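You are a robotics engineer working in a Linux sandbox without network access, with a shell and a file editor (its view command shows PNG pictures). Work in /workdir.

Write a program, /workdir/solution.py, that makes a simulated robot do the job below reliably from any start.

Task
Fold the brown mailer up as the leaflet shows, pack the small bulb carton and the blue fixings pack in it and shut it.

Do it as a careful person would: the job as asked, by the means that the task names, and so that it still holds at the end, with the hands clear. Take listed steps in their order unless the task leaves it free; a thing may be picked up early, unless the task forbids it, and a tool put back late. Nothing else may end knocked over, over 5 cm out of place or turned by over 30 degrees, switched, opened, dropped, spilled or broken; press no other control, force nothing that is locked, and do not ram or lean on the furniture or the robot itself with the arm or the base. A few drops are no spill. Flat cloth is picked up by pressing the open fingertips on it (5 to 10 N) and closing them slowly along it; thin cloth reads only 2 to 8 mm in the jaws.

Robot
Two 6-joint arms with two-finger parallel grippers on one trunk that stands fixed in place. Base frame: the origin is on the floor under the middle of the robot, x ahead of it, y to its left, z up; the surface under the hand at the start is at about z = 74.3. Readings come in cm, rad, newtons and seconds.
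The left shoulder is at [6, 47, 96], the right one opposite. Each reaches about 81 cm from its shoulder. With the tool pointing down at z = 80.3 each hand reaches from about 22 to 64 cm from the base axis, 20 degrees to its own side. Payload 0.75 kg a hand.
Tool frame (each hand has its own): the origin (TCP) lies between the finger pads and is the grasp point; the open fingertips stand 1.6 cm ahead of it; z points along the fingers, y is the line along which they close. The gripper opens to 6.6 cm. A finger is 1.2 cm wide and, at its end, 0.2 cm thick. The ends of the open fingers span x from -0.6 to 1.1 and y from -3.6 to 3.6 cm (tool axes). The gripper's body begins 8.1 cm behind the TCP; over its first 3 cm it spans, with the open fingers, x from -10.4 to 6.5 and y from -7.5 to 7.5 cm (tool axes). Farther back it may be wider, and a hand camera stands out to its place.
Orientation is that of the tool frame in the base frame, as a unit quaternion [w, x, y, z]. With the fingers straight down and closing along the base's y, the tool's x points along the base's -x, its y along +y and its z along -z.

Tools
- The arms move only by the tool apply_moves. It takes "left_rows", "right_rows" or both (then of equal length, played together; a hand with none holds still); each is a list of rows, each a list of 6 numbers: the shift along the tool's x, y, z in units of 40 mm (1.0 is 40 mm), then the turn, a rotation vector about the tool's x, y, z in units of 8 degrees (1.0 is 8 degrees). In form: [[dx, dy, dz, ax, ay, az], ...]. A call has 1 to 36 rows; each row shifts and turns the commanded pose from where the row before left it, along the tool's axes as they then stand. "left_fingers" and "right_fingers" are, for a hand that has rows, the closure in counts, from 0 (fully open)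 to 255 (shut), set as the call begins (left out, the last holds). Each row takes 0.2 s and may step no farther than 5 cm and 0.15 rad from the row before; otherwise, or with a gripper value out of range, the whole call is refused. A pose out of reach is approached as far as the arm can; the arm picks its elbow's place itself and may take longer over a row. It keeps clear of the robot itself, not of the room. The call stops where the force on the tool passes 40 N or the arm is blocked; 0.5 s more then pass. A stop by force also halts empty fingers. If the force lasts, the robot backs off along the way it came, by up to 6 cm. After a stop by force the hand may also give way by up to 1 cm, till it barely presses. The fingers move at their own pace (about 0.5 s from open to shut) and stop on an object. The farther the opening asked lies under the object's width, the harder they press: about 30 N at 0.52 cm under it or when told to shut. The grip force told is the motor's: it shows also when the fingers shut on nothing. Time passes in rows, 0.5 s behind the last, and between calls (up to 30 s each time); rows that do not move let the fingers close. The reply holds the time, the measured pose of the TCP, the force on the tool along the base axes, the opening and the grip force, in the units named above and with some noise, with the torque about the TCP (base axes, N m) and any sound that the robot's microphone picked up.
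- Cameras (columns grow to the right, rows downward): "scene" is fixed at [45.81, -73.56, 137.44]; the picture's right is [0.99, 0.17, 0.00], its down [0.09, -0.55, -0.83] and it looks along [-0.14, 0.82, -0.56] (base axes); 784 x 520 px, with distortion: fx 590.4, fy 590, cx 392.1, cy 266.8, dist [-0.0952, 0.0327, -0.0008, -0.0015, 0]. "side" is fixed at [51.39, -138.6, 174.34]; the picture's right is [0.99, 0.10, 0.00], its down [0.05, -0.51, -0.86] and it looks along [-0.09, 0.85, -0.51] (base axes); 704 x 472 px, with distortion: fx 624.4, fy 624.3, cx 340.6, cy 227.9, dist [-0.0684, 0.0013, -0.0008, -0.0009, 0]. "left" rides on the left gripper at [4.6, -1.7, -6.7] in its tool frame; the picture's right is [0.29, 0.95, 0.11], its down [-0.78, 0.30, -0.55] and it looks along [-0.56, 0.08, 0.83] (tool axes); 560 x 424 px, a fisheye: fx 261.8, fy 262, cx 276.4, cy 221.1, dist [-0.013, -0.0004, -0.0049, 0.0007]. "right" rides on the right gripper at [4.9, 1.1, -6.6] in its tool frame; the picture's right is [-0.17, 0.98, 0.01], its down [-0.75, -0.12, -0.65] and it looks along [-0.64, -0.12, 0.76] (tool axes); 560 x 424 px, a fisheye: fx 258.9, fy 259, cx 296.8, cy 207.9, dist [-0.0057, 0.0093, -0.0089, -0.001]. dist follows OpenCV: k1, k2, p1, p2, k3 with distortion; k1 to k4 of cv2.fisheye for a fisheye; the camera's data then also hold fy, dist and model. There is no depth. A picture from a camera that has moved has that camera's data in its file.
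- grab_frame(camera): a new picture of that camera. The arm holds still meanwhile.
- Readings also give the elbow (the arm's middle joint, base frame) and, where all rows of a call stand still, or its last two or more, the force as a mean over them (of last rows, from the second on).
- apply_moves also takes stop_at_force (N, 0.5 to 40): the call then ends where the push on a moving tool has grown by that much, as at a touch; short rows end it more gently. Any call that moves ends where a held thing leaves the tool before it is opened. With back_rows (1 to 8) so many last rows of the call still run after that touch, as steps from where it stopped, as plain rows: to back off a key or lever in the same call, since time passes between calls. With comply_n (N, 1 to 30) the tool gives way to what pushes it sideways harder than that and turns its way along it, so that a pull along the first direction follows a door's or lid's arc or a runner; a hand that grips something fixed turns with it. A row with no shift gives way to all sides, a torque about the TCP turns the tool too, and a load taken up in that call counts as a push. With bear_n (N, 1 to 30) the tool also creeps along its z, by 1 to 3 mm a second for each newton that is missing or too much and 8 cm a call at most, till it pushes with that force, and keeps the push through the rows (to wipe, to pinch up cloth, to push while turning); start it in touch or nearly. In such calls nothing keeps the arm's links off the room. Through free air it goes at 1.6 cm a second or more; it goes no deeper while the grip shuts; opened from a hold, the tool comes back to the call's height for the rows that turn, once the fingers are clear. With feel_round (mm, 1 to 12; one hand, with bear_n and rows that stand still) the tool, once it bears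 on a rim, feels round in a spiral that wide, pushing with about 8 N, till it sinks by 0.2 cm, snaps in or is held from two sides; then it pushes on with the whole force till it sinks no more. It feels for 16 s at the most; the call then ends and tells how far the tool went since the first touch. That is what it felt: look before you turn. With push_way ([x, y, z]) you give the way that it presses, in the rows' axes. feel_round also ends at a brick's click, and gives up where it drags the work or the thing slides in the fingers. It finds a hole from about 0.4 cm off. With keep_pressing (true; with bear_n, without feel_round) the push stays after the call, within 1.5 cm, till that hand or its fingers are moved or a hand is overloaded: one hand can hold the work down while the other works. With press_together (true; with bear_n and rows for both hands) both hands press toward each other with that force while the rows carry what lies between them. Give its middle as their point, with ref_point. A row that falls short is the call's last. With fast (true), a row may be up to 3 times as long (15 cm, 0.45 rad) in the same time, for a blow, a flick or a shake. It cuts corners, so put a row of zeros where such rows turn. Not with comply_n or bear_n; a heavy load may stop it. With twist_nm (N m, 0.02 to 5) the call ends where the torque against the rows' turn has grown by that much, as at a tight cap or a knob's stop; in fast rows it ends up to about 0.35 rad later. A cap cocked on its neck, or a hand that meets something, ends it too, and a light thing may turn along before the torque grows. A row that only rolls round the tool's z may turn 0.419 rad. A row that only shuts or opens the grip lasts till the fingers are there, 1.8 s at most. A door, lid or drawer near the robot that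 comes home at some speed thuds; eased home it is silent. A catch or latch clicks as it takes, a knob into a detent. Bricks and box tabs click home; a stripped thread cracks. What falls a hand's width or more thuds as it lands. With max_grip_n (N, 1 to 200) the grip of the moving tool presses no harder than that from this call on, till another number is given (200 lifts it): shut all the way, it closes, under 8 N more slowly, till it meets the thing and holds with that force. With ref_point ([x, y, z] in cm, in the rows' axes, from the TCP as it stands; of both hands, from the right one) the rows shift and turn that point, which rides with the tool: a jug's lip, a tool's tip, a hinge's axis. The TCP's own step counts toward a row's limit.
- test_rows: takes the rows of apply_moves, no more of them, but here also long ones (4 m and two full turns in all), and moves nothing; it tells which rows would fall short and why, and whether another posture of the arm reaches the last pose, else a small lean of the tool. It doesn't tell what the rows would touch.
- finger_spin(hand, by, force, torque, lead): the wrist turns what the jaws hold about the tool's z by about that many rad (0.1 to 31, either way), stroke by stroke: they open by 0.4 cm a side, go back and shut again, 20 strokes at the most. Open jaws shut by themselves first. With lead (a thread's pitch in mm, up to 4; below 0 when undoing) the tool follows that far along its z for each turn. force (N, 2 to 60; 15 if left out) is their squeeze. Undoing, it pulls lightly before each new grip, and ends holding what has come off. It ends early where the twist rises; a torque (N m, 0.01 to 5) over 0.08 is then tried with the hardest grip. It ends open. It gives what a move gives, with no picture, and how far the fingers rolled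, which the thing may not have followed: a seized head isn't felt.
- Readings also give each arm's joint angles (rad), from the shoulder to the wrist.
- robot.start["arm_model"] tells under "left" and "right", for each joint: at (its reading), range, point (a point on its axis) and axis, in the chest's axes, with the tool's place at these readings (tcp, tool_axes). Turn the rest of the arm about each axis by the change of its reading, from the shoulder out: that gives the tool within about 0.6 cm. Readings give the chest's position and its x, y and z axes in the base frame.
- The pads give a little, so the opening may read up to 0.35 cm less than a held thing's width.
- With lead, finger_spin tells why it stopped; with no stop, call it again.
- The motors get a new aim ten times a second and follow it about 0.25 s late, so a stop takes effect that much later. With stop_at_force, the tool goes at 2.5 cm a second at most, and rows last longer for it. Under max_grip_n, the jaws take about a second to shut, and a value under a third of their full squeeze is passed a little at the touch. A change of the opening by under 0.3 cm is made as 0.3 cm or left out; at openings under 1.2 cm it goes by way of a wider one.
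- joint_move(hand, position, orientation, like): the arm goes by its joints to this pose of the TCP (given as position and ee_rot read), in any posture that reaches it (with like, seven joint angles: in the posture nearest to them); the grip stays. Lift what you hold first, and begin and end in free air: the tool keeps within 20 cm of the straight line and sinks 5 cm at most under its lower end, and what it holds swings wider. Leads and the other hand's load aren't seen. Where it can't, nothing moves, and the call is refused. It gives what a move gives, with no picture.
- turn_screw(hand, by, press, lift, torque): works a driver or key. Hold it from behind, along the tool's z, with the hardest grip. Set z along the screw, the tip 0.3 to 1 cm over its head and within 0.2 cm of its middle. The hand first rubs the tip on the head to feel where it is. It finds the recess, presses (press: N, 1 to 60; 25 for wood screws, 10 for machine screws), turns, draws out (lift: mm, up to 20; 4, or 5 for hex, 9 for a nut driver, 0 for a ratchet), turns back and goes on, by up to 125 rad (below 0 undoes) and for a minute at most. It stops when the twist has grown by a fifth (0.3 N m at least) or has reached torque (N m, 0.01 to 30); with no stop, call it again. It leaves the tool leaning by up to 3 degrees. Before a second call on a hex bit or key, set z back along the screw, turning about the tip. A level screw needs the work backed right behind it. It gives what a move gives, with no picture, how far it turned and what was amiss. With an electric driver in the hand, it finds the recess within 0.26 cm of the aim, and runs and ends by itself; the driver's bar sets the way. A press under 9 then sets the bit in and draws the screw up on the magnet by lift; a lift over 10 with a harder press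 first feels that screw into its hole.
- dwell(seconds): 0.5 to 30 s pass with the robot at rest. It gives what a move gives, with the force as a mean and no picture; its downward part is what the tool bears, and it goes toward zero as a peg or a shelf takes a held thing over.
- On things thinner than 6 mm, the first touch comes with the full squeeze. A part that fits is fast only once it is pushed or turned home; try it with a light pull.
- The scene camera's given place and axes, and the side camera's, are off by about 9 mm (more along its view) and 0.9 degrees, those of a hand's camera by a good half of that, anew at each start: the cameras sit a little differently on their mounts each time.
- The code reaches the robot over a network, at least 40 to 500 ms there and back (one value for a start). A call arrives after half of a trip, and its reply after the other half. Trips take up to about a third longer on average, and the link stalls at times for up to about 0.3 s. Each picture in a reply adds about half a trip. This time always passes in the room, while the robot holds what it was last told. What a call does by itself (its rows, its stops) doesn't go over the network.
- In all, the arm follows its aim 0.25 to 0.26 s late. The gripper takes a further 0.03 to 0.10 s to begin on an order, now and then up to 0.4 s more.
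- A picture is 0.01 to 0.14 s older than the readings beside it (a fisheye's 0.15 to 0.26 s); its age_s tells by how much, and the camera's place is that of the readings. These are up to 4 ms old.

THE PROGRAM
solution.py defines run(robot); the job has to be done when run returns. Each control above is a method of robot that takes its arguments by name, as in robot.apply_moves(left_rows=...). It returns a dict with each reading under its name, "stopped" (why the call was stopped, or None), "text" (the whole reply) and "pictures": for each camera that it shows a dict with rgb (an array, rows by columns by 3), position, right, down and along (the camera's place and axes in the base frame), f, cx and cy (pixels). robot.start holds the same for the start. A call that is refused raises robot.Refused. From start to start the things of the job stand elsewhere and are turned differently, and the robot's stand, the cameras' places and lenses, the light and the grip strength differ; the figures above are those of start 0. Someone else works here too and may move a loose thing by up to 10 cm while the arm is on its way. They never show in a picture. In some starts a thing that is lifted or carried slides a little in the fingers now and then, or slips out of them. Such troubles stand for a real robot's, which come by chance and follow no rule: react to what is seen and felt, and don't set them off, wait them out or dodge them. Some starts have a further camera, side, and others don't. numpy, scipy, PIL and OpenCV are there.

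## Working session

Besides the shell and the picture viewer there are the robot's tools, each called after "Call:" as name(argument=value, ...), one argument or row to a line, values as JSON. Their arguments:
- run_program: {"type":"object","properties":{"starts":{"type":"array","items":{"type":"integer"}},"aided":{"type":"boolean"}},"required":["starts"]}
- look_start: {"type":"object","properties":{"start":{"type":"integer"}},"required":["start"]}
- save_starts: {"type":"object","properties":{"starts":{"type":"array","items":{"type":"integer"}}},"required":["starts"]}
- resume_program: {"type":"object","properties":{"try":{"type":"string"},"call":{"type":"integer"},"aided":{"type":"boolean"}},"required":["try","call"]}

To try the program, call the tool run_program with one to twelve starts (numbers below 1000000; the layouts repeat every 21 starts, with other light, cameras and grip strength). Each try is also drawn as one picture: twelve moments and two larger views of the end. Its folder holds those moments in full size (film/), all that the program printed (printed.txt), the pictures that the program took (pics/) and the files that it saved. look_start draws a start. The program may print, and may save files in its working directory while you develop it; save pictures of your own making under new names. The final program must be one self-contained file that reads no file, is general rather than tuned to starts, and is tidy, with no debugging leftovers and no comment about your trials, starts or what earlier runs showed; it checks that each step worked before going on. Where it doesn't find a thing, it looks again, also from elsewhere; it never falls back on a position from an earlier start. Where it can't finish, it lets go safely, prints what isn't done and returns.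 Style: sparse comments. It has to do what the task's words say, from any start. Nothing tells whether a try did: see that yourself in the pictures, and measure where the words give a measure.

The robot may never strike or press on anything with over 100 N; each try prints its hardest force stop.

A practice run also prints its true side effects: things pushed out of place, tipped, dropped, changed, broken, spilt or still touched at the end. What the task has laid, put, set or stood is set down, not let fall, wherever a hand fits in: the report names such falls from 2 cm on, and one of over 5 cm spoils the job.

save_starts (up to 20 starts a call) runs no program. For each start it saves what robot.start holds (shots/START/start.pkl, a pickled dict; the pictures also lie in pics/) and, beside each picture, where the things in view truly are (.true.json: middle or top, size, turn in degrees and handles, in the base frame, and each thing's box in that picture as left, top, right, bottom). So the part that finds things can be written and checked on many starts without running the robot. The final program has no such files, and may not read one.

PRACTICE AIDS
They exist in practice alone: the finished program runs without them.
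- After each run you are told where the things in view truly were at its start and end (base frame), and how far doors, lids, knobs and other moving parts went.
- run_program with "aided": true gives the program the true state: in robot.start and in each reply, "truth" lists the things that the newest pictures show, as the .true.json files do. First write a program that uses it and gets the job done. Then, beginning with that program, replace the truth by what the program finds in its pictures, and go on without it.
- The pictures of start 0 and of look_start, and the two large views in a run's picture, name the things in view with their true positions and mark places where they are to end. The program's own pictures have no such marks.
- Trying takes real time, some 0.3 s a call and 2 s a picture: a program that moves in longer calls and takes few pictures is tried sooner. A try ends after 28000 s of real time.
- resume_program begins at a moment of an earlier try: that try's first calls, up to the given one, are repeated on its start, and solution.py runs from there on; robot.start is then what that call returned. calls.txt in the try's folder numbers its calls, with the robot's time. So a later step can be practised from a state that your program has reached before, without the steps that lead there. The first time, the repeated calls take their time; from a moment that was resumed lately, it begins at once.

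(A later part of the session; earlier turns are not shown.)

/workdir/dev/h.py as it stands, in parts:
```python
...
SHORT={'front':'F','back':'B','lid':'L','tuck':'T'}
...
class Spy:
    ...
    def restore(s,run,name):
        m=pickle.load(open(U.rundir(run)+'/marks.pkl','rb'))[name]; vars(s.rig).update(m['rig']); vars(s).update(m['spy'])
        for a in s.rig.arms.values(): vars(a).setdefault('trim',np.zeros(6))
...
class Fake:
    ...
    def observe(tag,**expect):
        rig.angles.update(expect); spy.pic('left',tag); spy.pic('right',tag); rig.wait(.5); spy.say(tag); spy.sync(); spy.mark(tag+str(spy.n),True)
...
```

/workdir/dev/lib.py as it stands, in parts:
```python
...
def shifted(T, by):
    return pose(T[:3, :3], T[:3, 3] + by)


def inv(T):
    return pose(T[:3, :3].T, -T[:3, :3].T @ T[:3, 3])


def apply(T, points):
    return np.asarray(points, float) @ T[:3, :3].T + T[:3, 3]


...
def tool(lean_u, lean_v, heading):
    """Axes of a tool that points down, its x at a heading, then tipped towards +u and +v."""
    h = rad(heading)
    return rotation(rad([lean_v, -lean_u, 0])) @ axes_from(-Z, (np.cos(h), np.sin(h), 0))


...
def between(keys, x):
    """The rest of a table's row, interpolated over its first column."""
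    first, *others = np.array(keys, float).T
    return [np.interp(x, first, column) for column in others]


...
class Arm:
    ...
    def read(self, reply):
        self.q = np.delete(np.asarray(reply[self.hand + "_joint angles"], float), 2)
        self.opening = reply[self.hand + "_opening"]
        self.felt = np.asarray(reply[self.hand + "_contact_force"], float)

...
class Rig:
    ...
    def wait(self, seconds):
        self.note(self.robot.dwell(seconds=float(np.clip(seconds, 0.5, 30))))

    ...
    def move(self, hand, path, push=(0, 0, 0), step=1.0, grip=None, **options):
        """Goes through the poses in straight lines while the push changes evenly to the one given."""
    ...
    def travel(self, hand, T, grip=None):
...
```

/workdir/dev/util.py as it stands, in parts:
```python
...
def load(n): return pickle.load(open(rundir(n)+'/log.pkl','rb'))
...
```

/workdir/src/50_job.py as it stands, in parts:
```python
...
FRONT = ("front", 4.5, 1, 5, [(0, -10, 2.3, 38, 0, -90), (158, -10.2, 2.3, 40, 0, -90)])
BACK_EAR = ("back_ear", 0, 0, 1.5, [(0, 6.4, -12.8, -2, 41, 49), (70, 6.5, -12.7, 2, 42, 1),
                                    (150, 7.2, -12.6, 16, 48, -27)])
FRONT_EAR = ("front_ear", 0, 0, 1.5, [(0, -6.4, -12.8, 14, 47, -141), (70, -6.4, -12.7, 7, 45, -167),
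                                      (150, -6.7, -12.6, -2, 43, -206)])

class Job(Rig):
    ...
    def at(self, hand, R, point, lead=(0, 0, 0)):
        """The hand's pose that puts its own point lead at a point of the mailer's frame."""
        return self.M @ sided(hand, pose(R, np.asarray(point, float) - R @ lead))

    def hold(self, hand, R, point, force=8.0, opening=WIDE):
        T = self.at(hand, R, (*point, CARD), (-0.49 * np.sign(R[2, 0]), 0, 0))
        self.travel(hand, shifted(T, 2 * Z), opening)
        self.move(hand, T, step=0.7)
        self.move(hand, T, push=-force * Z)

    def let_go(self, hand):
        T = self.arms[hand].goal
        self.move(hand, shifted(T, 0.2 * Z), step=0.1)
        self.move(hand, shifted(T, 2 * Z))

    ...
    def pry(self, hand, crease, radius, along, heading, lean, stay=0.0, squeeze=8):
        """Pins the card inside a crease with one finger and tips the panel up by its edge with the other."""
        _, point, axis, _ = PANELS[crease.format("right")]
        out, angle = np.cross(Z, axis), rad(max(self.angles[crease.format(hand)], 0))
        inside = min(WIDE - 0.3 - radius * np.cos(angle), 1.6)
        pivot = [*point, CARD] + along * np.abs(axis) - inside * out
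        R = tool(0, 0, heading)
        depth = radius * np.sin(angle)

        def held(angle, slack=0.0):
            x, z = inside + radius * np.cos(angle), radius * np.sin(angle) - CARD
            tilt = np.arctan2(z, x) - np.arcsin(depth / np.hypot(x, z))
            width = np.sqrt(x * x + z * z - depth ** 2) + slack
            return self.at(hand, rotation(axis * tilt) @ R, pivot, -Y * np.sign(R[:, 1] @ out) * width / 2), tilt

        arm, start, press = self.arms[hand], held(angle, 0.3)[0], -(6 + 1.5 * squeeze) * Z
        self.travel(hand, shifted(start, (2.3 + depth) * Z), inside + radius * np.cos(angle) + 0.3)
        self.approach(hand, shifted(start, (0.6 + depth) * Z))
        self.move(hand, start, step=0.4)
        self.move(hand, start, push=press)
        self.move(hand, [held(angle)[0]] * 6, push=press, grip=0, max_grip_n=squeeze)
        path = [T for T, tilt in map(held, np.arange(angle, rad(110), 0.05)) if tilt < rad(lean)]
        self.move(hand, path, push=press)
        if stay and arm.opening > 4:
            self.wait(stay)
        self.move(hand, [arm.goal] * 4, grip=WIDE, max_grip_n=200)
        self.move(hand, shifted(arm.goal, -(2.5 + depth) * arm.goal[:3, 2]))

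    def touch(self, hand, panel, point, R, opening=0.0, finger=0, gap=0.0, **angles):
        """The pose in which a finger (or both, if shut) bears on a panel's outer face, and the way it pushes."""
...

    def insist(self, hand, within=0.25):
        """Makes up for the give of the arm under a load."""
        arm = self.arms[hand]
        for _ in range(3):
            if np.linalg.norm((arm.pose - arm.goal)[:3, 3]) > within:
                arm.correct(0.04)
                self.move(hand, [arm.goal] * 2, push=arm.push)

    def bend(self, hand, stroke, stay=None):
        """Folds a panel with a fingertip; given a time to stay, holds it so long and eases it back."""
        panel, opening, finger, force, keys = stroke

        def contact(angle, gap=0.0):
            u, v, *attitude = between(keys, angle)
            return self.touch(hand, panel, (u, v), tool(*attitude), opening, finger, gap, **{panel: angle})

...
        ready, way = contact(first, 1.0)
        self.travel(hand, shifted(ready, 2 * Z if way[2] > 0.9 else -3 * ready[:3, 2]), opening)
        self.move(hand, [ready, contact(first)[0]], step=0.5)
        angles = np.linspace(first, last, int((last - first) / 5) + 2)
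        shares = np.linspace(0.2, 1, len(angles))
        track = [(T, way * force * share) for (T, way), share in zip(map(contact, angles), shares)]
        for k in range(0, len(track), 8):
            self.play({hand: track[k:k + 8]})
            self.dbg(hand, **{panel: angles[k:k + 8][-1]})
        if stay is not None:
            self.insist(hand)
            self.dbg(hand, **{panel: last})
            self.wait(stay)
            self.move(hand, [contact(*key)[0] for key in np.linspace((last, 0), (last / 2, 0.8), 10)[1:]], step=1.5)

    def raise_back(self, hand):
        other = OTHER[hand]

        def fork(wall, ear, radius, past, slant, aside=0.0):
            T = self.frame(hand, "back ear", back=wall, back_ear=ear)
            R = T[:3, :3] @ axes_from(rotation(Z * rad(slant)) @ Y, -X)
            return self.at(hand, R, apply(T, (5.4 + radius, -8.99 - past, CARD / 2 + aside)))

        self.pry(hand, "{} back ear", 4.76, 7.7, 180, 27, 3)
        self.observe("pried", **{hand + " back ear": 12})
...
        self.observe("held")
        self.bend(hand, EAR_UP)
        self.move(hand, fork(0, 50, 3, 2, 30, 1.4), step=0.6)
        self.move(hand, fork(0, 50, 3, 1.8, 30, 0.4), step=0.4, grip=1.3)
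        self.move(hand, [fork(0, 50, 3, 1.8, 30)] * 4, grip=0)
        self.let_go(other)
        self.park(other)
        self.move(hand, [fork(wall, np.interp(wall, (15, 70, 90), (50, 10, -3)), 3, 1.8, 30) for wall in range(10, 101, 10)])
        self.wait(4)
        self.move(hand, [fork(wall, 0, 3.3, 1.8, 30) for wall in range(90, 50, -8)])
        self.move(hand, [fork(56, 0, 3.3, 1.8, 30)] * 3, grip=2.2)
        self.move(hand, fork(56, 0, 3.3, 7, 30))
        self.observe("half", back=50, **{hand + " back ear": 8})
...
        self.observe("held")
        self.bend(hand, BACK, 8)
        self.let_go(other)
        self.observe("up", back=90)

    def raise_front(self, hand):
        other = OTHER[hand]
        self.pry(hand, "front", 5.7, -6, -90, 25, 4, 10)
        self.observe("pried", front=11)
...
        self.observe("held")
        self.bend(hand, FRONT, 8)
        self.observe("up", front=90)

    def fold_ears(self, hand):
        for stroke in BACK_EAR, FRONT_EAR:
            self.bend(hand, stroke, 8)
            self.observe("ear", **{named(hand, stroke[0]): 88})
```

Call:
resume_program(
  try="035_start6",
  call=124,
  aided=true,
)

```text
start 6: the program ran to its end; ended at 481 s after 176 calls; force stops 1, the hardest at 44 N; side effects: spares box right side is still touched; picture: runs/036_start6/film.png
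truly, at the start (base frame, cm): brown mailer middle [36.0, 5.0, 74.0], turned -97.0 degrees; small bulb carton middle [30.2, -29.1, 75.6], turned -107.0 degrees; brown mailer inside top [36.4, 5.0, 74.2], turned -97.0 degrees; blue fixings pack middle [34.4, 39.0, 74.8], turned -94.0 degrees; brown mailer left wall top middle [37.8, 20.4, 74.0], turned to 0.0 degrees (shut 90.0, open 0.0); brown mailer left inner wall middle [38.2, 23.6, 74.0], turned to 0.0 degrees (shut 90.0, open 0.0); brown mailer left outer wall middle [37.4, 17.2, 74.0], turned to -0.0 degrees (shut 90.0, open 0.0); brown mailer left front ear middle [29.2, 17.3, 74.0], turned to -0.0 degrees (shut 90.0, open 0.0); brown mailer left back ear middle [45.4, 15.4, 74.0], turned to 0.0 degrees (shut 90.0, open 0.0); brown mailer front wall middle [27.8, 6.0, 74.0], turned to 0.0 degrees (shut 90.0, open 0.0); brown mailer back wall middle [44.3, 4.1, 74.0], turned to -0.0 degrees (shut 90.0, open 0.0); brown mailer left lid wing middle [53.6, 13.4, 74.0], turned to 0.0 degrees (shut 90.0, open 0.0); brown mailer right front ear middle [26.6, -5.3, 74.0], turned to -0.0 degrees (shut 90.0, open 0.0); brown mailer right outer wall middle [34.6, -7.1, 74.0], turned to -0.0 degrees (shut 90.0, open 0.0); brown mailer right wall top middle [34.2, -10.3, 74.0], turned to 0.0 degrees (shut 90.0, open 0.0); brown mailer right inner wall middle [33.9, -13.5, 74.0], turned to 0.0 degrees (shut 90.0, open 0.0)
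truly, at the end (base frame, cm): brown mailer middle [41.9, 0.7, 74.0], turned -87.0 degrees; small bulb carton middle [30.2, -29.1, 75.6], turned -107.0 degrees; brown mailer inside top [42.3, 0.7, 74.2], turned -87.0 degrees; blue fixings pack middle [34.4, 39.0, 74.8], turned -94.0 degrees; brown mailer right outer wall middle [42.6, -11.6, 74.0], turned to -0.0 degrees (shut 90.0, open 0.0); brown mailer right wall top middle [42.8, -14.8, 74.1], turned to 0.5 degrees (shut 90.0, open 0.0); brown mailer right inner wall middle [43.0, -17.9, 74.4], turned to 6.6 degrees (shut 90.0, open 0.0); brown mailer right back ear middle [46.5, -8.4, 77.4], turned to 82.1 degrees (shut 90.0, open 0.0); brown mailer right front ear middle [34.5, -11.1, 74.5], turned to 0.1 degrees (shut 90.0, open 0.0); brown mailer left inner wall middle [40.9, 19.3, 74.4], turned to 6.7 degrees (shut 90.0, open 0.0); brown mailer left wall top middle [41.0, 16.1, 74.1], turned to 0.4 degrees (shut 90.0, open 0.0); brown mailer right lid wing middle [51.5, -9.1, 84.6], turned to -1.3 degrees (shut 90.0, open 0.0); brown mailer left outer wall middle [41.2, 12.9, 74.0], turned to -0.0 degrees (shut 90.0, open 0.0); brown mailer left lid wing middle [50.2, 11.5, 84.6], turned to 1.3 degrees (shut 90.0, open 0.0); brown mailer left back ear middle [45.4, 10.0, 77.4], turned to 86.0 degrees (shut 90.0, open 0.0); brown mailer back wall middle [48.2, 1.0, 76.8], turned to 71.8 degrees (shut 90.0, open 0.0)
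truly, parts that move: brown mailer left wall top turns from 90 (shut) to 0 (open) degrees: 0 at the start, 0 to 0.5 on the way, 0.4 at the end; brown mailer left inner wall turns from 90 (shut) to 0 (open) degrees: 0 at the start, 0 to 6.7 on the way, 6.7 at the end; brown mailer left outer wall turns from 90 (shut) to 0 (open) degrees: -0 at the start, -1.8 to 0.2 on the way, -0 at the end; brown mailer left front ear turns from 90 (shut) to 0 (open) degrees: -0 at the start, -0 to 0.4 on the way, 0.4 at the end; brown mailer left back ear turns from 90 (shut) to 0 (open) degrees: 0 at the start, -35.3 to 153.1 on the way, 86 at the end; brown mailer front wall turns from 90 (shut) to 0 (open) degrees: 0 at the start, 0 to 27.8 on the way, 9 at the end; brown mailer back wall turns from 90 (shut) to 0 (open) degrees: -0 at the start, -0 to 145.2 on the way, 71.8 at the end; brown mailer left lid wing turns from 90 (shut) to 0 (open) degrees: 0 at the start, 0 to 5.9 on the way, 1.3 at the end
```

```bash
cd /workdir; dev/o | sed -E 's/ F [-0-9,]+ g[0-9.]+//' | cut -c1-130
```

```text
== runs/036_start6
129 d84 l 7.6,7.7,7.6 lag 0,-1,-2 dM 0.0,-0.1,0.3,-0.2 tilt2 B=79 lbe=6 lw=6 li=7 rbe=1 rfe=2 rw=1 ro=2 ri=7
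131 d123 l 1.8,7.8,6.8 lag 2,0,-1 dM -0.3,0.0,0.1,0.9 B=119 L=1 lw=2 lo=-2 ro=0
133 d153 l 0.0,7.8,4.8 lag 11,-1,7 B=140 L=6 lbe=-4 lo=0 rbe=-6
137 d153 l -1.2,7.7,4.2 lag -1,-1,1 B=145 L=11 lbe=-24 rbe=-23
144 up B=89 L=2 lbe=-11 rbe=-16
155 slid dM -2.0,1.1,0.1,3.0 B=83 L=0
164 slid dM -0.3,0.1,0.1,2.8
179 pried dM 0.4,0.2,0.1,-0.2 F=11
186 held dM 0.0,0.0,0.1,0.0
191 d45 r -6.5,2.1,5.2 lag 6,-2,4 F=9
193 d84 r -3.2,1.6,6.7 lag 11,-6,4
195 d124 r 0.0,1.4,5.6 lag 12,-9,0
197 d158 r 1.2,1.5,3.0 lag 6,-8,-6
200 d158 r 0.8,2.3,3.5 lag 1,0,-1
205 up
211 d18 r 5.4,-13.0,1.2 lag 2,-1,0 B=79 L=-1 rbe=15 rw=-1
213 d57 r 2.6,-11.3,1.6 lag -1,1,0 rbe=56
215 d96 r 1.8,-8.7,1.9 lag -2,2,0 rbe=94
217 d135 r 2.8,-6.7,2.3 lag 0,0,1 rbe=129
219 d150 r 3.6,-6.0,2.5 lag 2,1,2 B=75 rbe=145
223 d150 r 3.4,-6.1,2.2 lag 0,0,0 rbe=143
228 ear rbe=82
232 d36 r -5.9,-12.5,1.6 lag 3,3,1 rfe=-1
234 d76 r -5.7,-10.0,3.9 lag 1,3,1
236 d115 r -6.2,-7.3,3.9 lag -2,3,2
238 d150 r -6.5,-5.7,2.5 lag -2,3,1
242 d150 r -6.4,-6.0,2.2 lag -1,-1,-1
247 ear
256 held
261 d24 l 5.2,12.8,1.2 lag 2,0,-2 lbe=19
263 d63 l 3.0,11.0,1.9 lag 2,-1,-1 dM 0.0,0.0,0.2,-0.0 tilt1 lbe=58
265 d101 l 2.4,8.4,2.4 lag 2,-1,0 lbe=99
267 d140 l 3.5,6.4,2.5 lag 2,-1,0 lbe=141
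269 d150 l 4.2,6.0,2.6 lag 5,-1,1 B=72 lbe=153
272 d150 l 3.8,6.1,2.4 lag 1,0,-1 lbe=148
277 ear lbe=86
 ! 280 stopped in row 3 (left hand): the force on the tool passed its limit at 44 N (the readings are from after the stop); the co
281 d35 l -8.3,16.4,0.4 lag 0,0,0
283 d75 l -6.3,10.6,3.0 lag -5,3,-7 dM 0.0,0.0,0.0,0.0
285 d115 l -6.7,8.0,3.0 lag -7,3,-7
287 d150 l -7.0,6.4,1.4 lag -7,5,-9
291 d150 l -6.6,6.0,1.8 lag -2,0,-5
296 ear
300 end
```

```bash
cd /workdir; cat > dev/tr.py <<'E'
from h import *
import sys
run,hand,a,b=sys.argv[1],sys.argv[2],int(sys.argv[3]),int(sys.argv[4])
for e in U.load(run):
    if a<=e['n']<=b:
        st=e['state']; arm=st['arms'][hand]
        if 'text' in e:
            import re
            m=re.search(hand+r'.joint[a-z ]*: *\[([^\]]*)\]',e['text']); arm.q=np.delete(np.array(eval(m.group(1))),2)
            arm.opening=float(re.search(hand+r'_opening: *([-0-9.]+)',e['text']).group(1))
        B=inv(st['M']); f=lambda T:[apply(B@T,(0,s*arm.opening/2,0)) for s in (1,-1)]
        print(e['n'],e['kind'][:4],*f(arm.pose),'goal',f(arm.goal)[0],{SHORT[k]:round(v) for k,v in e['ang'].items() if k in e['fresh'] and abs(v)>3})
E
python3 dev/tr.py 36 right 187 191; python3 dev/tr.py 30 right 174 177;  python3 dev/show.py 36 -t d45,pried -n 3 -w 520 -z 18
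```

```text
187 appl [-8.89 -6.23  4.78] [-4.76 -6.2   3.  ] goal [-9.02 -6.21  4.71] {'F': 11, 'B': 82, 'lbe': -11, 'li': 7, 'rbe': -16}
188 appl [-11.02   2.23   2.36] [-7.49  2.23  5.15] goal [-11.09   2.3    2.16] {'F': 11, 'B': 82, 'lbe': -11, 'li': 7}
189 appl [-10.56   2.73   0.51] [-7.03  2.79  3.3 ] goal [-10.09   2.3    0.16] {'B': 82, 'lbe': -11, 'li': 7}
190 appl [-8.25  2.08  3.75] [-4.74  2.06  6.56] goal [-8.81  2.3   3.32] {'F': 9, 'B': 82, 'lbe': -11, 'li': 7}
191 pic [-8.25  2.08  3.75] [-4.74  2.06  6.56] goal [-8.81  2.3   3.32] {'F': 9, 'B': 82, 'lbe': -11, 'li': 7}
174 appl [-8.24 -5.93  4.68] [-5.04 -5.91  3.29] goal [-8.37 -6.26  4.5 ] {'F': 12, 'B': 75, 'lbe': 3, 'li': 7}
175 appl [-11.51   3.71   2.25] [-8.82  3.72  4.47] goal [-11.22   3.5    2.17] {'F': 12, 'B': 75, 'lbe': 3, 'li': 7}
176 appl [-10.26   4.01   1.89] [-7.51  4.07  4.15] goal [-9.33  3.5   2.39] {'F': 24, 'B': 75, 'lbe': 4, 'li': 7}
177 pic [-10.26   4.01   1.89] [-7.51  4.07  4.15] goal [-9.33  3.5   2.39] {'F': 24, 'B': 75, 'lbe': 4, 'li': 7}
3
```

```bash
cd /workdir; python3 - <<'E'
p='src/50_job.py'; s=open(p).read()
s=s.replace('''        ready, way = contact(first, 1.0)
        self.travel(hand, shifted(ready, 2 * Z if way[2] > 0.9 else -3 * ready[:3, 2]), opening)
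''','''        low = contact(first)[1][2] > 0.9
        ready = contact(first, 1.9 if low else 1.0)[0]
        self.travel(hand, shifted(ready, 2 * Z if low else -3 * ready[:3, 2]), opening)
''')
s=s.replace("def bend(self, hand, stroke, stay=None):","def bend(self, hand, stroke, release=True):").replace("; given a time to stay, holds it so long and eases it back."," and lets it spring back.").replace("if stay is not None:","if release:").replace("            self.wait(stay)\n            self.move(hand, [contact","            self.move(hand, [contact")
s=s.replace("BACK, 8)","BACK)").replace("FRONT, 8)","FRONT)").replace("stroke, 8)","stroke)").replace("        self.wait(4)\n","").replace("def insist(self, hand, within=0.25)","def insist(self, hand, within=0.45)")
s=s.replace("for k in range(0, len(track), 8):","for k in range(0, len(track), 36):").replace("k:k + 8","k:k + 36")
s=s.replace("(150, 7.2, -12.6, 16, 48, -27)","(156, 7.2, -12.6, 16, 48, -27)").replace("(150, -6.7, -12.6, -2, 43, -206)","(153, -6.7, -12.6, -2, 43, -206)")
s+='''
    def raise_side(self, hand):
        def under(outer, gap=0.0):
            depth, lean = between([(0, 1.2, 40), (40, 1.8, 40), (90, 2.5, 22)], outer)
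            return self.touch(hand, "inner", (0, depth - 21.25), tool(0, lean, 180), 3.5, -1, gap,
                              outer=outer, inner=self.angles[hand + " inner"] + min(outer / 3, 10))[0]

        first = self.angles[hand + " outer"]
        self.travel(hand, shifted(under(first, 1.7), 2 * Z), 3.5)
        self.move(hand, [under(first, 1.7), under(first)], step=0.5)
        self.dbg(hand, outer=first)
        for angles in np.linspace(first, 90, 18).reshape(3, -1):
            self.move(hand, [under(outer) for outer in angles], step=1.5)
            self.dbg(hand, outer=angles[-1], inner=17)
        self.move(hand, [under(*key) for key in np.linspace((85, 0), (48, 1.5), 6)], step=2)
        self.observe("side", **{hand + " outer": 51})

    def roll_over(self, hand):
        def onto(outer, top, inner, radius, lean, opening, gap=0.0):
            return self.touch(hand, "inner", (-0.5, -15.82 - radius), tool(12, lean, 0), opening, -1, gap,
                              outer=outer, top=top, inner=inner)

        rest = [self.angles[f"{hand} {panel}"] for panel in ("outer", "top", "inner")]
        keys = np.array([(*rest, 4, 14, 4.2), (82, 5, 15, 3.5, 14, 4.2), (90, 8, 18, 1.5, 14, 4.2), (90, 50, 20, 1.3, 14, 4.2),
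                         (90, 75, 25, 1.6, 14, 4.2), (90, 80, 35, 3.3, 8, 4.2), (90, 83, 55, 4.3, 0, 4.2)])
        self.travel(hand, shifted(onto(*keys[0], 1.2)[0], 2 * Z), 4.2)
        self.move(hand, onto(*keys[0], 1.2)[0])
        for a, b, force in zip(keys, keys[1:], (0.5, 1, 4, 4, 3, 2)):
            self.move(hand, [onto(*key)[0] for key in np.linspace(a, b, 7)], push=force * onto(*b)[1])
            self.dbg(hand, outer=b[0], top=b[1], inner=b[2])
        self.observe("over")
        inward = -SIDE[hand] * self.M[:3, 1]
        for opening, height in ((3.4, 2.5), (2.6, 2.1), (1.8, 1.8), (0, 1.7)):
            T = self.at(hand, tool(12, -6, 0), (-0.5, -9.48, height), max(opening, 1) / 2 * Y)
            self.move(hand, [T, T], push=3 * inward, step=0.3, grip=opening)
            self.dbg(hand, outer=90, top=90, inner=90 - 14 * max(opening - 1, 0))
        self.move(hand, [T] * 3, grip=2.6)
        self.move(hand, shifted(T, -6 * T[:3, 2]))
        self.observe("locked", **{f"{hand} {panel}": 90 for panel in ("outer", "top", "inner")})
'''
open(p,'w').write(s)
E
dev/mk 6 <<'E' | cut -c1-150 | tail -22
def main(j,s):
    s.restore(36,'held186'); h,o='left','right'
    j.bend(o,FRONT); j.observe('up',front=90)
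    if j.angles['front']<70: return
    j.fold_ears(o)
    j.let_go(h); j.hold(o, tool(0, 40, -90), (0, -13.2), 12); j.observe('held')
    j.fold_ears(h); j.raise_side(h)
    if s.dry: j.roll_over(h)
E
```

```text
156 q345 1.7 0.51 2.6 room 0.28 hands 18.2 plat 15.2 tab 1.9/2.0 xmax 51 body rw 1.2 fing rbe 0.0
153 q345 1.2 0.67 0.0 room 0.40 hands 18.4 plat 16.8 tab 2.2/1.2 xmax 52 body ri 1.9 fing rfe 0.0 F 0.4
153 q345 1.2 0.67 0.0 room 0.40 hands 18.4 plat 16.8 tab 2.2/1.2 xmax 52 body ri 1.9 fing rfe 0.0 F 0.4
156 q345 2.0 0.46 2.5 room 0.26 hands 17.5 plat 13.8 tab 1.9/2.0 xmax 50 body lw 1.2 fing lbe 0.0
156 q345 2.0 0.46 2.5 room 0.26 hands 17.5 plat 13.8 tab 1.9/2.0 xmax 50 body lw 1.2 fing lbe 0.0
153 q345 1.4 0.58 -0.0 room 0.38 hands 17.6 plat 15.8 tab 2.2/1.2 xmax 50 body li 1.9 fing lfe -0.0 F 0.4
153 q345 1.4 0.58 -0.0 room 0.38 hands 17.6 plat 15.8 tab 2.2/1.2 xmax 50 body li 1.9 fing lfe -0.0 F 0.4
-0 q345 1.3 0.66 -0.7 room 0.46 hands 28.9 plat 17.9 tab 3.1/-0.0 xmax 53 body li 6.8 fing li -0.1
26 17 q345 1.1 0.69 -0.4 room 0.49 hands 25.2 plat 18.2 tab 8.5/5.4 xmax 53 body li 6.2 fing li 0.1
58 17 q345 0.8 0.70 0.1 room 0.50 hands 20.3 plat 19.3 tab 13.1/8.8 xmax 53 body T 5.7 fing li 0.0
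90 17 q345 0.4 0.85 0.6 room 0.57 hands 15.0 plat 20.1 tab 15.5/9.4 xmax 53 body T 1.3 fing li 0.0
82 5 15 q345 0.0 0.65 -2.3 room 0.45 hands 17.7 plat 13.0 tab 15.4/8.9 xmax 46 body lw 5.4 fing li 0.0
90 8 18 q345 0.0 0.61 -2.3 room 0.41 hands 16.5 plat 12.1 tab 13.4/7.0 xmax 46 body lw 3.8 fing li -0.0
90 50 20 q345 0.0 0.60 -2.3 room 0.40 hands 15.2 plat 11.8 tab 12.4/5.9 xmax 46 body lw 3.1 fing li -0.0
90 75 25 q345 -0.0 0.59 -2.3 room 0.39 hands 14.5 plat 11.6 tab 11.4/4.9 xmax 46 body lw 2.9 fing li 0.0
90 80 35 q345 -0.1 0.73 -2.1 room 0.50 hands 12.1 plat 11.5 tab 11.4/4.2 xmax 46 body lw 2.9 fing li 0.0 lo 0.2 lfe 0.4 lt 0.6
90 83 55 q345 -0.2 0.89 -2.1 room 0.41 hands 10.8 plat 11.2 tab 10.5/2.9 xmax 46 body lw 2.9 fing li 0.0 lo 0.3 lfe 0.5 lt 0.6
90 90 56 q345 -0.3 1.02 -2.0 room 0.34 hands 9.9 plat 11.2 tab 9.4/2.0 xmax 46 body L 2.8 fing li -0.1 lo -0.0 lt -0.0 lfe 0.2
90 90 68 q345 -0.3 1.00 -2.0 room 0.34 hands 10.4 plat 11.1 tab 9.0/1.7 xmax 46 body lw 2.8 fing li -0.1 lo -0.0 lt -0.0 lfe 0.2 lbe 0.8
90 90 79 q345 -0.3 0.99 -2.0 room 0.35 hands 10.8 plat 11.0 tab 8.7/1.5 xmax 46 body L 2.7 fing li -0.1 lo -0.0 lt -0.0 lfe 0.1 lbe 0.7
90 90 90 q345 -0.3 0.98 -2.0 room 0.36 hands 11.2 plat 11.0 tab 8.7/1.5 xmax 46 body L 2.7 fing lo -0.5 lt -0.5 lfe -0.4 li -0.2 lbe 0.6
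calls 267 time 162
```

```bash
cd /workdir && ls && ls dev src && wc -l src/*.py && cat src/50_job.py
```

```text
dev
pics
runs
shots
solution.py
src
start0
tmp
dev:
__pycache__
a_clamp.py
a_ear.py
a_ear2.py
a_wall.py
base.py
build
cal1.py
cal2.py
clear.py
dry
dry.py
exp.py
fing.py
h.py
head.txt
jl.py
kin.py
lib.py
mk
model.py
o
opt.py
pick_cal.py
show.py
srch.py
t_cal.py
tr.py
util.py

src:
00_base.py
10_arm.py
20_model.py
30_vision.py
40_rig.py
50_job.py
   93 src/00_base.py
  152 src/10_arm.py
   81 src/20_model.py
  187 src/30_vision.py
  155 src/40_rig.py
  227 src/50_job.py
  895 total
# The job

SURVEY = [(36, -22, 22, 0, 0, -170), (47, -14, 11, 10, -10, -30), (28, -19, 11, 30, 15, -50),
          (29, -10, 10, 25, 5, 140), (41, -8, 13, -25, 50, 70), (37, -23, 10, -20, 35, -160),
          (37, -20, 9, -30, 50, -60), (33, -24, 14, 5, 15, -110)]

# Strokes: panel, opening, finger, last force, and rows of angle, point on the blank, tool attitude.
EAR_UP = ("back_ear", 3.5, -1, 0, [(0, 7.7, -12.6, 0, 40, 180), (50, 7.7, -12.45, 0, 40, 180)])
BACK = ("back", 0, 0, 3.5, [(45, 13.3, -7.8, -22, 69, -114), (100, 13.2, -7.8, -20, 68, -116),
                            (153, 13, -7.8, -15, 50, -118)])
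FRONT = ("front", 4.5, 1, 5, [(0, -10, 2.3, 38, 0, -90), (158, -10.2, 2.3, 40, 0, -90)])
BACK_EAR = ("back_ear", 0, 0, 1.5, [(0, 6.4, -12.8, -2, 41, 49), (70, 6.5, -12.7, 2, 42, 1),
                                    (156, 7.2, -12.6, 16, 48, -27)])
FRONT_EAR = ("front_ear", 0, 0, 1.5, [(0, -6.4, -12.8, 14, 47, -141), (70, -6.4, -12.7, 7, 45, -167),
                                      (153, -6.7, -12.6, -2, 43, -206)])


class Job(Rig):
    def survey(self):
        """Finds the flat blank and calibrates both arms on it."""
        pictures = {hand: [] for hand in SIDE}
        for x, y, z, *attitude in SURVEY:
            q = joints("right", pose(tool(*attitude), (x, y, self.M[2, 3] + z)))
            routes = {}
            for hand, arm in self.arms.items():
                halfway = chain(hand, (q + joints(hand, arm.goal)) / 2)[0]
                routes[hand] = [joints(hand, shifted(halfway, (0, 7 * SIDE[hand], 3))), q]
            self.sweep(routes)
            for hand in SIDE:
                pictures[hand].append(self.look(hand))
        self.M = find_blank(pictures["left"] + pictures["right"], self.M[2, 3])
        self.M, good = calibrate(self.arms, pictures, self.M)
        if not good:
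            raise Stuck("the flat mailer was not found")

    def at(self, hand, R, point, lead=(0, 0, 0)):
        """The hand's pose that puts its own point lead at a point of the mailer's frame."""
        return self.M @ sided(hand, pose(R, np.asarray(point, float) - R @ lead))

    def hold(self, hand, R, point, force=8.0, opening=WIDE):
        T = self.at(hand, R, (*point, CARD), (-0.49 * np.sign(R[2, 0]), 0, 0))
        self.travel(hand, shifted(T, 2 * Z), opening)
        self.move(hand, T, step=0.7)
        self.move(hand, T, push=-force * Z)

    def let_go(self, hand):
        T = self.arms[hand].goal
        self.move(hand, shifted(T, 0.2 * Z), step=0.1)
        self.move(hand, shifted(T, 2 * Z))

    def park(self, hand):
        self.travel(hand, self.at(hand, tool(0, 30, -110), (0, -20, 9)))

    def slide(self, hand, goal):
        arm = self.arms[hand]
        self.hold(hand, tool(0, 12, -90), (-3.8, -4))
        grasp, held = inv(self.M) @ arm.goal, inv(arm.pose) @ self.M
        push = 3 * unit((goal @ grasp - arm.goal)[:3, 3]) - 8 * Z
        self.move(hand, [blend(self.M, goal, t) @ grasp for t in (0.2, 0.4, 0.6, 0.8, 1, 1)], push=push)
        self.M = levelled(arm.pose @ held, self.M[2, 3])
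        self.let_go(hand)

    def place(self, hand, x, y):
        goal = flat_pose(x, y, self.M[2, 3], 0)
        for _ in range(4):
            if np.linalg.norm((self.M - goal)[:2, 3]) < 1.2 and abs(turn_between(self.M, goal)[2]) < rad(5):
                return
            self.slide(hand, goal)
            self.observe("slid")

    def frame(self, hand, panel, **angles):
        """A panel's pose, as if on the right side, with some creases set to other angles."""
        angles = {**self.angles, **{named(hand, name): angle for name, angle in angles.items()}}
        return sided(hand, fold(angles)[named(hand, panel)])

    def pry(self, hand, crease, radius, along, heading, lean, stay=0.0, squeeze=8):
        """Pins the card inside a crease with one finger and tips the panel up by its edge with the other."""
        _, point, axis, _ = PANELS[crease.format("right")]
        out, angle = np.cross(Z, axis), rad(max(self.angles[crease.format(hand)], 0))
        inside = min(WIDE - 0.3 - radius * np.cos(angle), 1.6)
        pivot = [*point, CARD] + along * np.abs(axis) - inside * out
        R = tool(0, 0, heading)
        depth = radius * np.sin(angle)

        def held(angle, slack=0.0):
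            x, z = inside + radius * np.cos(angle), radius * np.sin(angle) - CARD
            tilt = np.arctan2(z, x) - np.arcsin(depth / np.hypot(x, z))
            width = np.sqrt(x * x + z * z - depth ** 2) + slack
            return self.at(hand, rotation(axis * tilt) @ R, pivot, -Y * np.sign(R[:, 1] @ out) * width / 2), tilt

        arm, start, press = self.arms[hand], held(angle, 0.3)[0], -(6 + 1.5 * squeeze) * Z
        self.travel(hand, shifted(start, (2.3 + depth) * Z), inside + radius * np.cos(angle) + 0.3)
        self.approach(hand, shifted(start, (0.6 + depth) * Z))
        self.move(hand, start, step=0.4)
        self.move(hand, start, push=press)
        self.move(hand, [held(angle)[0]] * 6, push=press, grip=0, max_grip_n=squeeze)
        path = [T for T, tilt in map(held, np.arange(angle, rad(110), 0.05)) if tilt < rad(lean)]
        self.move(hand, path, push=press)
        if stay and arm.opening > 4:
            self.wait(stay)
        self.move(hand, [arm.goal] * 4, grip=WIDE, max_grip_n=200)
        self.move(hand, shifted(arm.goal, -(2.5 + depth) * arm.goal[:3, 2]))

    def touch(self, hand, panel, point, R, opening=0.0, finger=0, gap=0.0, **angles):
        """The pose in which a finger (or both, if shut) bears on a panel's outer face, and the way it pushes."""
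        T, lead = self.frame(hand, panel, **angles), finger * opening / 2 * Y
        own = finger_points(opening, 0.2)
        own = (own[own[:, 1] * finger >= 0] - lead) @ R.T @ T[:3, :3] + (*point, 0)
        under = [name for name in PANELS if depth_in(name, point) > -0.6]
        tip = apply(T, (*point, -max(p[2] for p in own for name in under if depth_in(name, p) > 0)))
        if tip[2] < 0.1:
            tip += R[:, 2] * (0.1 - tip[2]) / R[2, 2]
        return self.at(hand, R, tip - gap * unit(T[:3, 2] * (1, 1, 0)), lead), (self.M @ sided(hand, T))[:3, 2]

    def insist(self, hand, within=0.45):
        """Makes up for the give of the arm under a load."""
        arm = self.arms[hand]
        for _ in range(3):
            if np.linalg.norm((arm.pose - arm.goal)[:3, 3]) > within:
                arm.correct(0.04)
                self.move(hand, [arm.goal] * 2, push=arm.push)

    def bend(self, hand, stroke, release=True):
        """Folds a panel with a fingertip and lets it spring back."""
        panel, opening, finger, force, keys = stroke

        def contact(angle, gap=0.0):
            u, v, *attitude = between(keys, angle)
            return self.touch(hand, panel, (u, v), tool(*attitude), opening, finger, gap, **{panel: angle})

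        first, last = self.angles[named(hand, panel)], keys[-1][0]
        low = contact(first)[1][2] > 0.9
        ready = contact(first, 1.9 if low else 1.0)[0]
        self.travel(hand, shifted(ready, 2 * Z if low else -3 * ready[:3, 2]), opening)
        self.move(hand, [ready, contact(first)[0]], step=0.5)
        angles = np.linspace(first, last, int((last - first) / 5) + 2)
        shares = np.linspace(0.2, 1, len(angles))
        track = [(T, way * force * share) for (T, way), share in zip(map(contact, angles), shares)]
        for k in range(0, len(track), 36):
            self.play({hand: track[k:k + 36]})
            self.dbg(hand, **{panel: angles[k:k + 36][-1]})
        if release:
            self.insist(hand)
            self.dbg(hand, **{panel: last})
            self.move(hand, [contact(*key)[0] for key in np.linspace((last, 0), (last / 2, 0.8), 10)[1:]], step=1.5)

    def raise_back(self, hand):
        other = OTHER[hand]

        def fork(wall, ear, radius, past, slant, aside=0.0):
            T = self.frame(hand, "back ear", back=wall, back_ear=ear)
            R = T[:3, :3] @ axes_from(rotation(Z * rad(slant)) @ Y, -X)
            return self.at(hand, R, apply(T, (5.4 + radius, -8.99 - past, CARD / 2 + aside)))

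        self.pry(hand, "{} back ear", 4.76, 7.7, 180, 27, 3)
        self.observe("pried", **{hand + " back ear": 12})
        self.hold(other, tool(0, 43, -90), (-2.3, -13.8), 10, 4.4)
        self.observe("held")
        self.bend(hand, EAR_UP)
        self.move(hand, fork(0, 50, 3, 2, 30, 1.4), step=0.6)
        self.move(hand, fork(0, 50, 3, 1.8, 30, 0.4), step=0.4, grip=1.3)
        self.move(hand, [fork(0, 50, 3, 1.8, 30)] * 4, grip=0)
        self.let_go(other)
        self.park(other)
        self.move(hand, [fork(wall, np.interp(wall, (15, 70, 90), (50, 10, -3)), 3, 1.8, 30) for wall in range(10, 101, 10)])
        self.move(hand, [fork(wall, 0, 3.3, 1.8, 30) for wall in range(90, 50, -8)])
        self.move(hand, [fork(56, 0, 3.3, 1.8, 30)] * 3, grip=2.2)
        self.move(hand, fork(56, 0, 3.3, 7, 30))
        self.observe("half", back=50, **{hand + " back ear": 8})
        self.hold(other, tool(0, 43, -90), (-2.3, -13.8), 16, 4.4)
        self.observe("held")
        self.bend(hand, BACK)
        self.let_go(other)
        self.observe("up", back=90)

    def raise_front(self, hand):
        other = OTHER[hand]
        self.pry(hand, "front", 5.7, -6, -90, 25, 4, 10)
        self.observe("pried", front=11)
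        self.hold(other, tool(0, 43, -90), (2.3, -13.8), 18, 4.4)
        self.observe("held")
        self.bend(hand, FRONT)
        self.observe("up", front=90)

    def fold_ears(self, hand):
        for stroke in BACK_EAR, FRONT_EAR:
            self.bend(hand, stroke)
            self.observe("ear", **{named(hand, stroke[0]): 88})

    def raise_side(self, hand):
        def under(outer, gap=0.0):
            depth, lean = between([(0, 1.2, 40), (40, 1.8, 40), (90, 2.5, 22)], outer)
            return self.touch(hand, "inner", (0, depth - 21.25), tool(0, lean, 180), 3.5, -1, gap,
                              outer=outer, inner=self.angles[hand + " inner"] + min(outer / 3, 10))[0]

        first = self.angles[hand + " outer"]
        self.travel(hand, shifted(under(first, 1.7), 2 * Z), 3.5)
        self.move(hand, [under(first, 1.7), under(first)], step=0.5)
        self.dbg(hand, outer=first)
        for angles in np.linspace(first, 90, 18).reshape(3, -1):
            self.move(hand, [under(outer) for outer in angles], step=1.5)
            self.dbg(hand, outer=angles[-1], inner=17)
        self.move(hand, [under(*key) for key in np.linspace((85, 0), (48, 1.5), 6)], step=2)
        self.observe("side", **{hand + " outer": 51})

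    def roll_over(self, hand):
        def onto(outer, top, inner, radius, lean, opening, gap=0.0):
            return self.touch(hand, "inner", (-0.5, -15.82 - radius), tool(12, lean, 0), opening, -1, gap,
                              outer=outer, top=top, inner=inner)

        rest = [self.angles[f"{hand} {panel}"] for panel in ("outer", "top", "inner")]
        keys = np.array([(*rest, 4, 14, 4.2), (82, 5, 15, 3.5, 14, 4.2), (90, 8, 18, 1.5, 14, 4.2), (90, 50, 20, 1.3, 14, 4.2),
                         (90, 75, 25, 1.6, 14, 4.2), (90, 80, 35, 3.3, 8, 4.2), (90, 83, 55, 4.3, 0, 4.2)])
        self.travel(hand, shifted(onto(*keys[0], 1.2)[0], 2 * Z), 4.2)
        self.move(hand, onto(*keys[0], 1.2)[0])
        for a, b, force in zip(keys, keys[1:], (0.5, 1, 4, 4, 3, 2)):
            self.move(hand, [onto(*key)[0] for key in np.linspace(a, b, 7)], push=force * onto(*b)[1])
            self.dbg(hand, outer=b[0], top=b[1], inner=b[2])
        self.observe("over")
        inward = -SIDE[hand] * self.M[:3, 1]
        for opening, height in ((3.4, 2.5), (2.6, 2.1), (1.8, 1.8), (0, 1.7)):
            T = self.at(hand, tool(12, -6, 0), (-0.5, -9.48, height), max(opening, 1) / 2 * Y)
            self.move(hand, [T, T], push=3 * inward, step=0.3, grip=opening)
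            self.dbg(hand, outer=90, top=90, inner=90 - 14 * max(opening - 1, 0))
        self.move(hand, [T] * 3, grip=2.6)
        self.move(hand, shifted(T, -6 * T[:3, 2]))
        self.observe("locked", **{f"{hand} {panel}": 90 for panel in ("outer", "top", "inner")})
```

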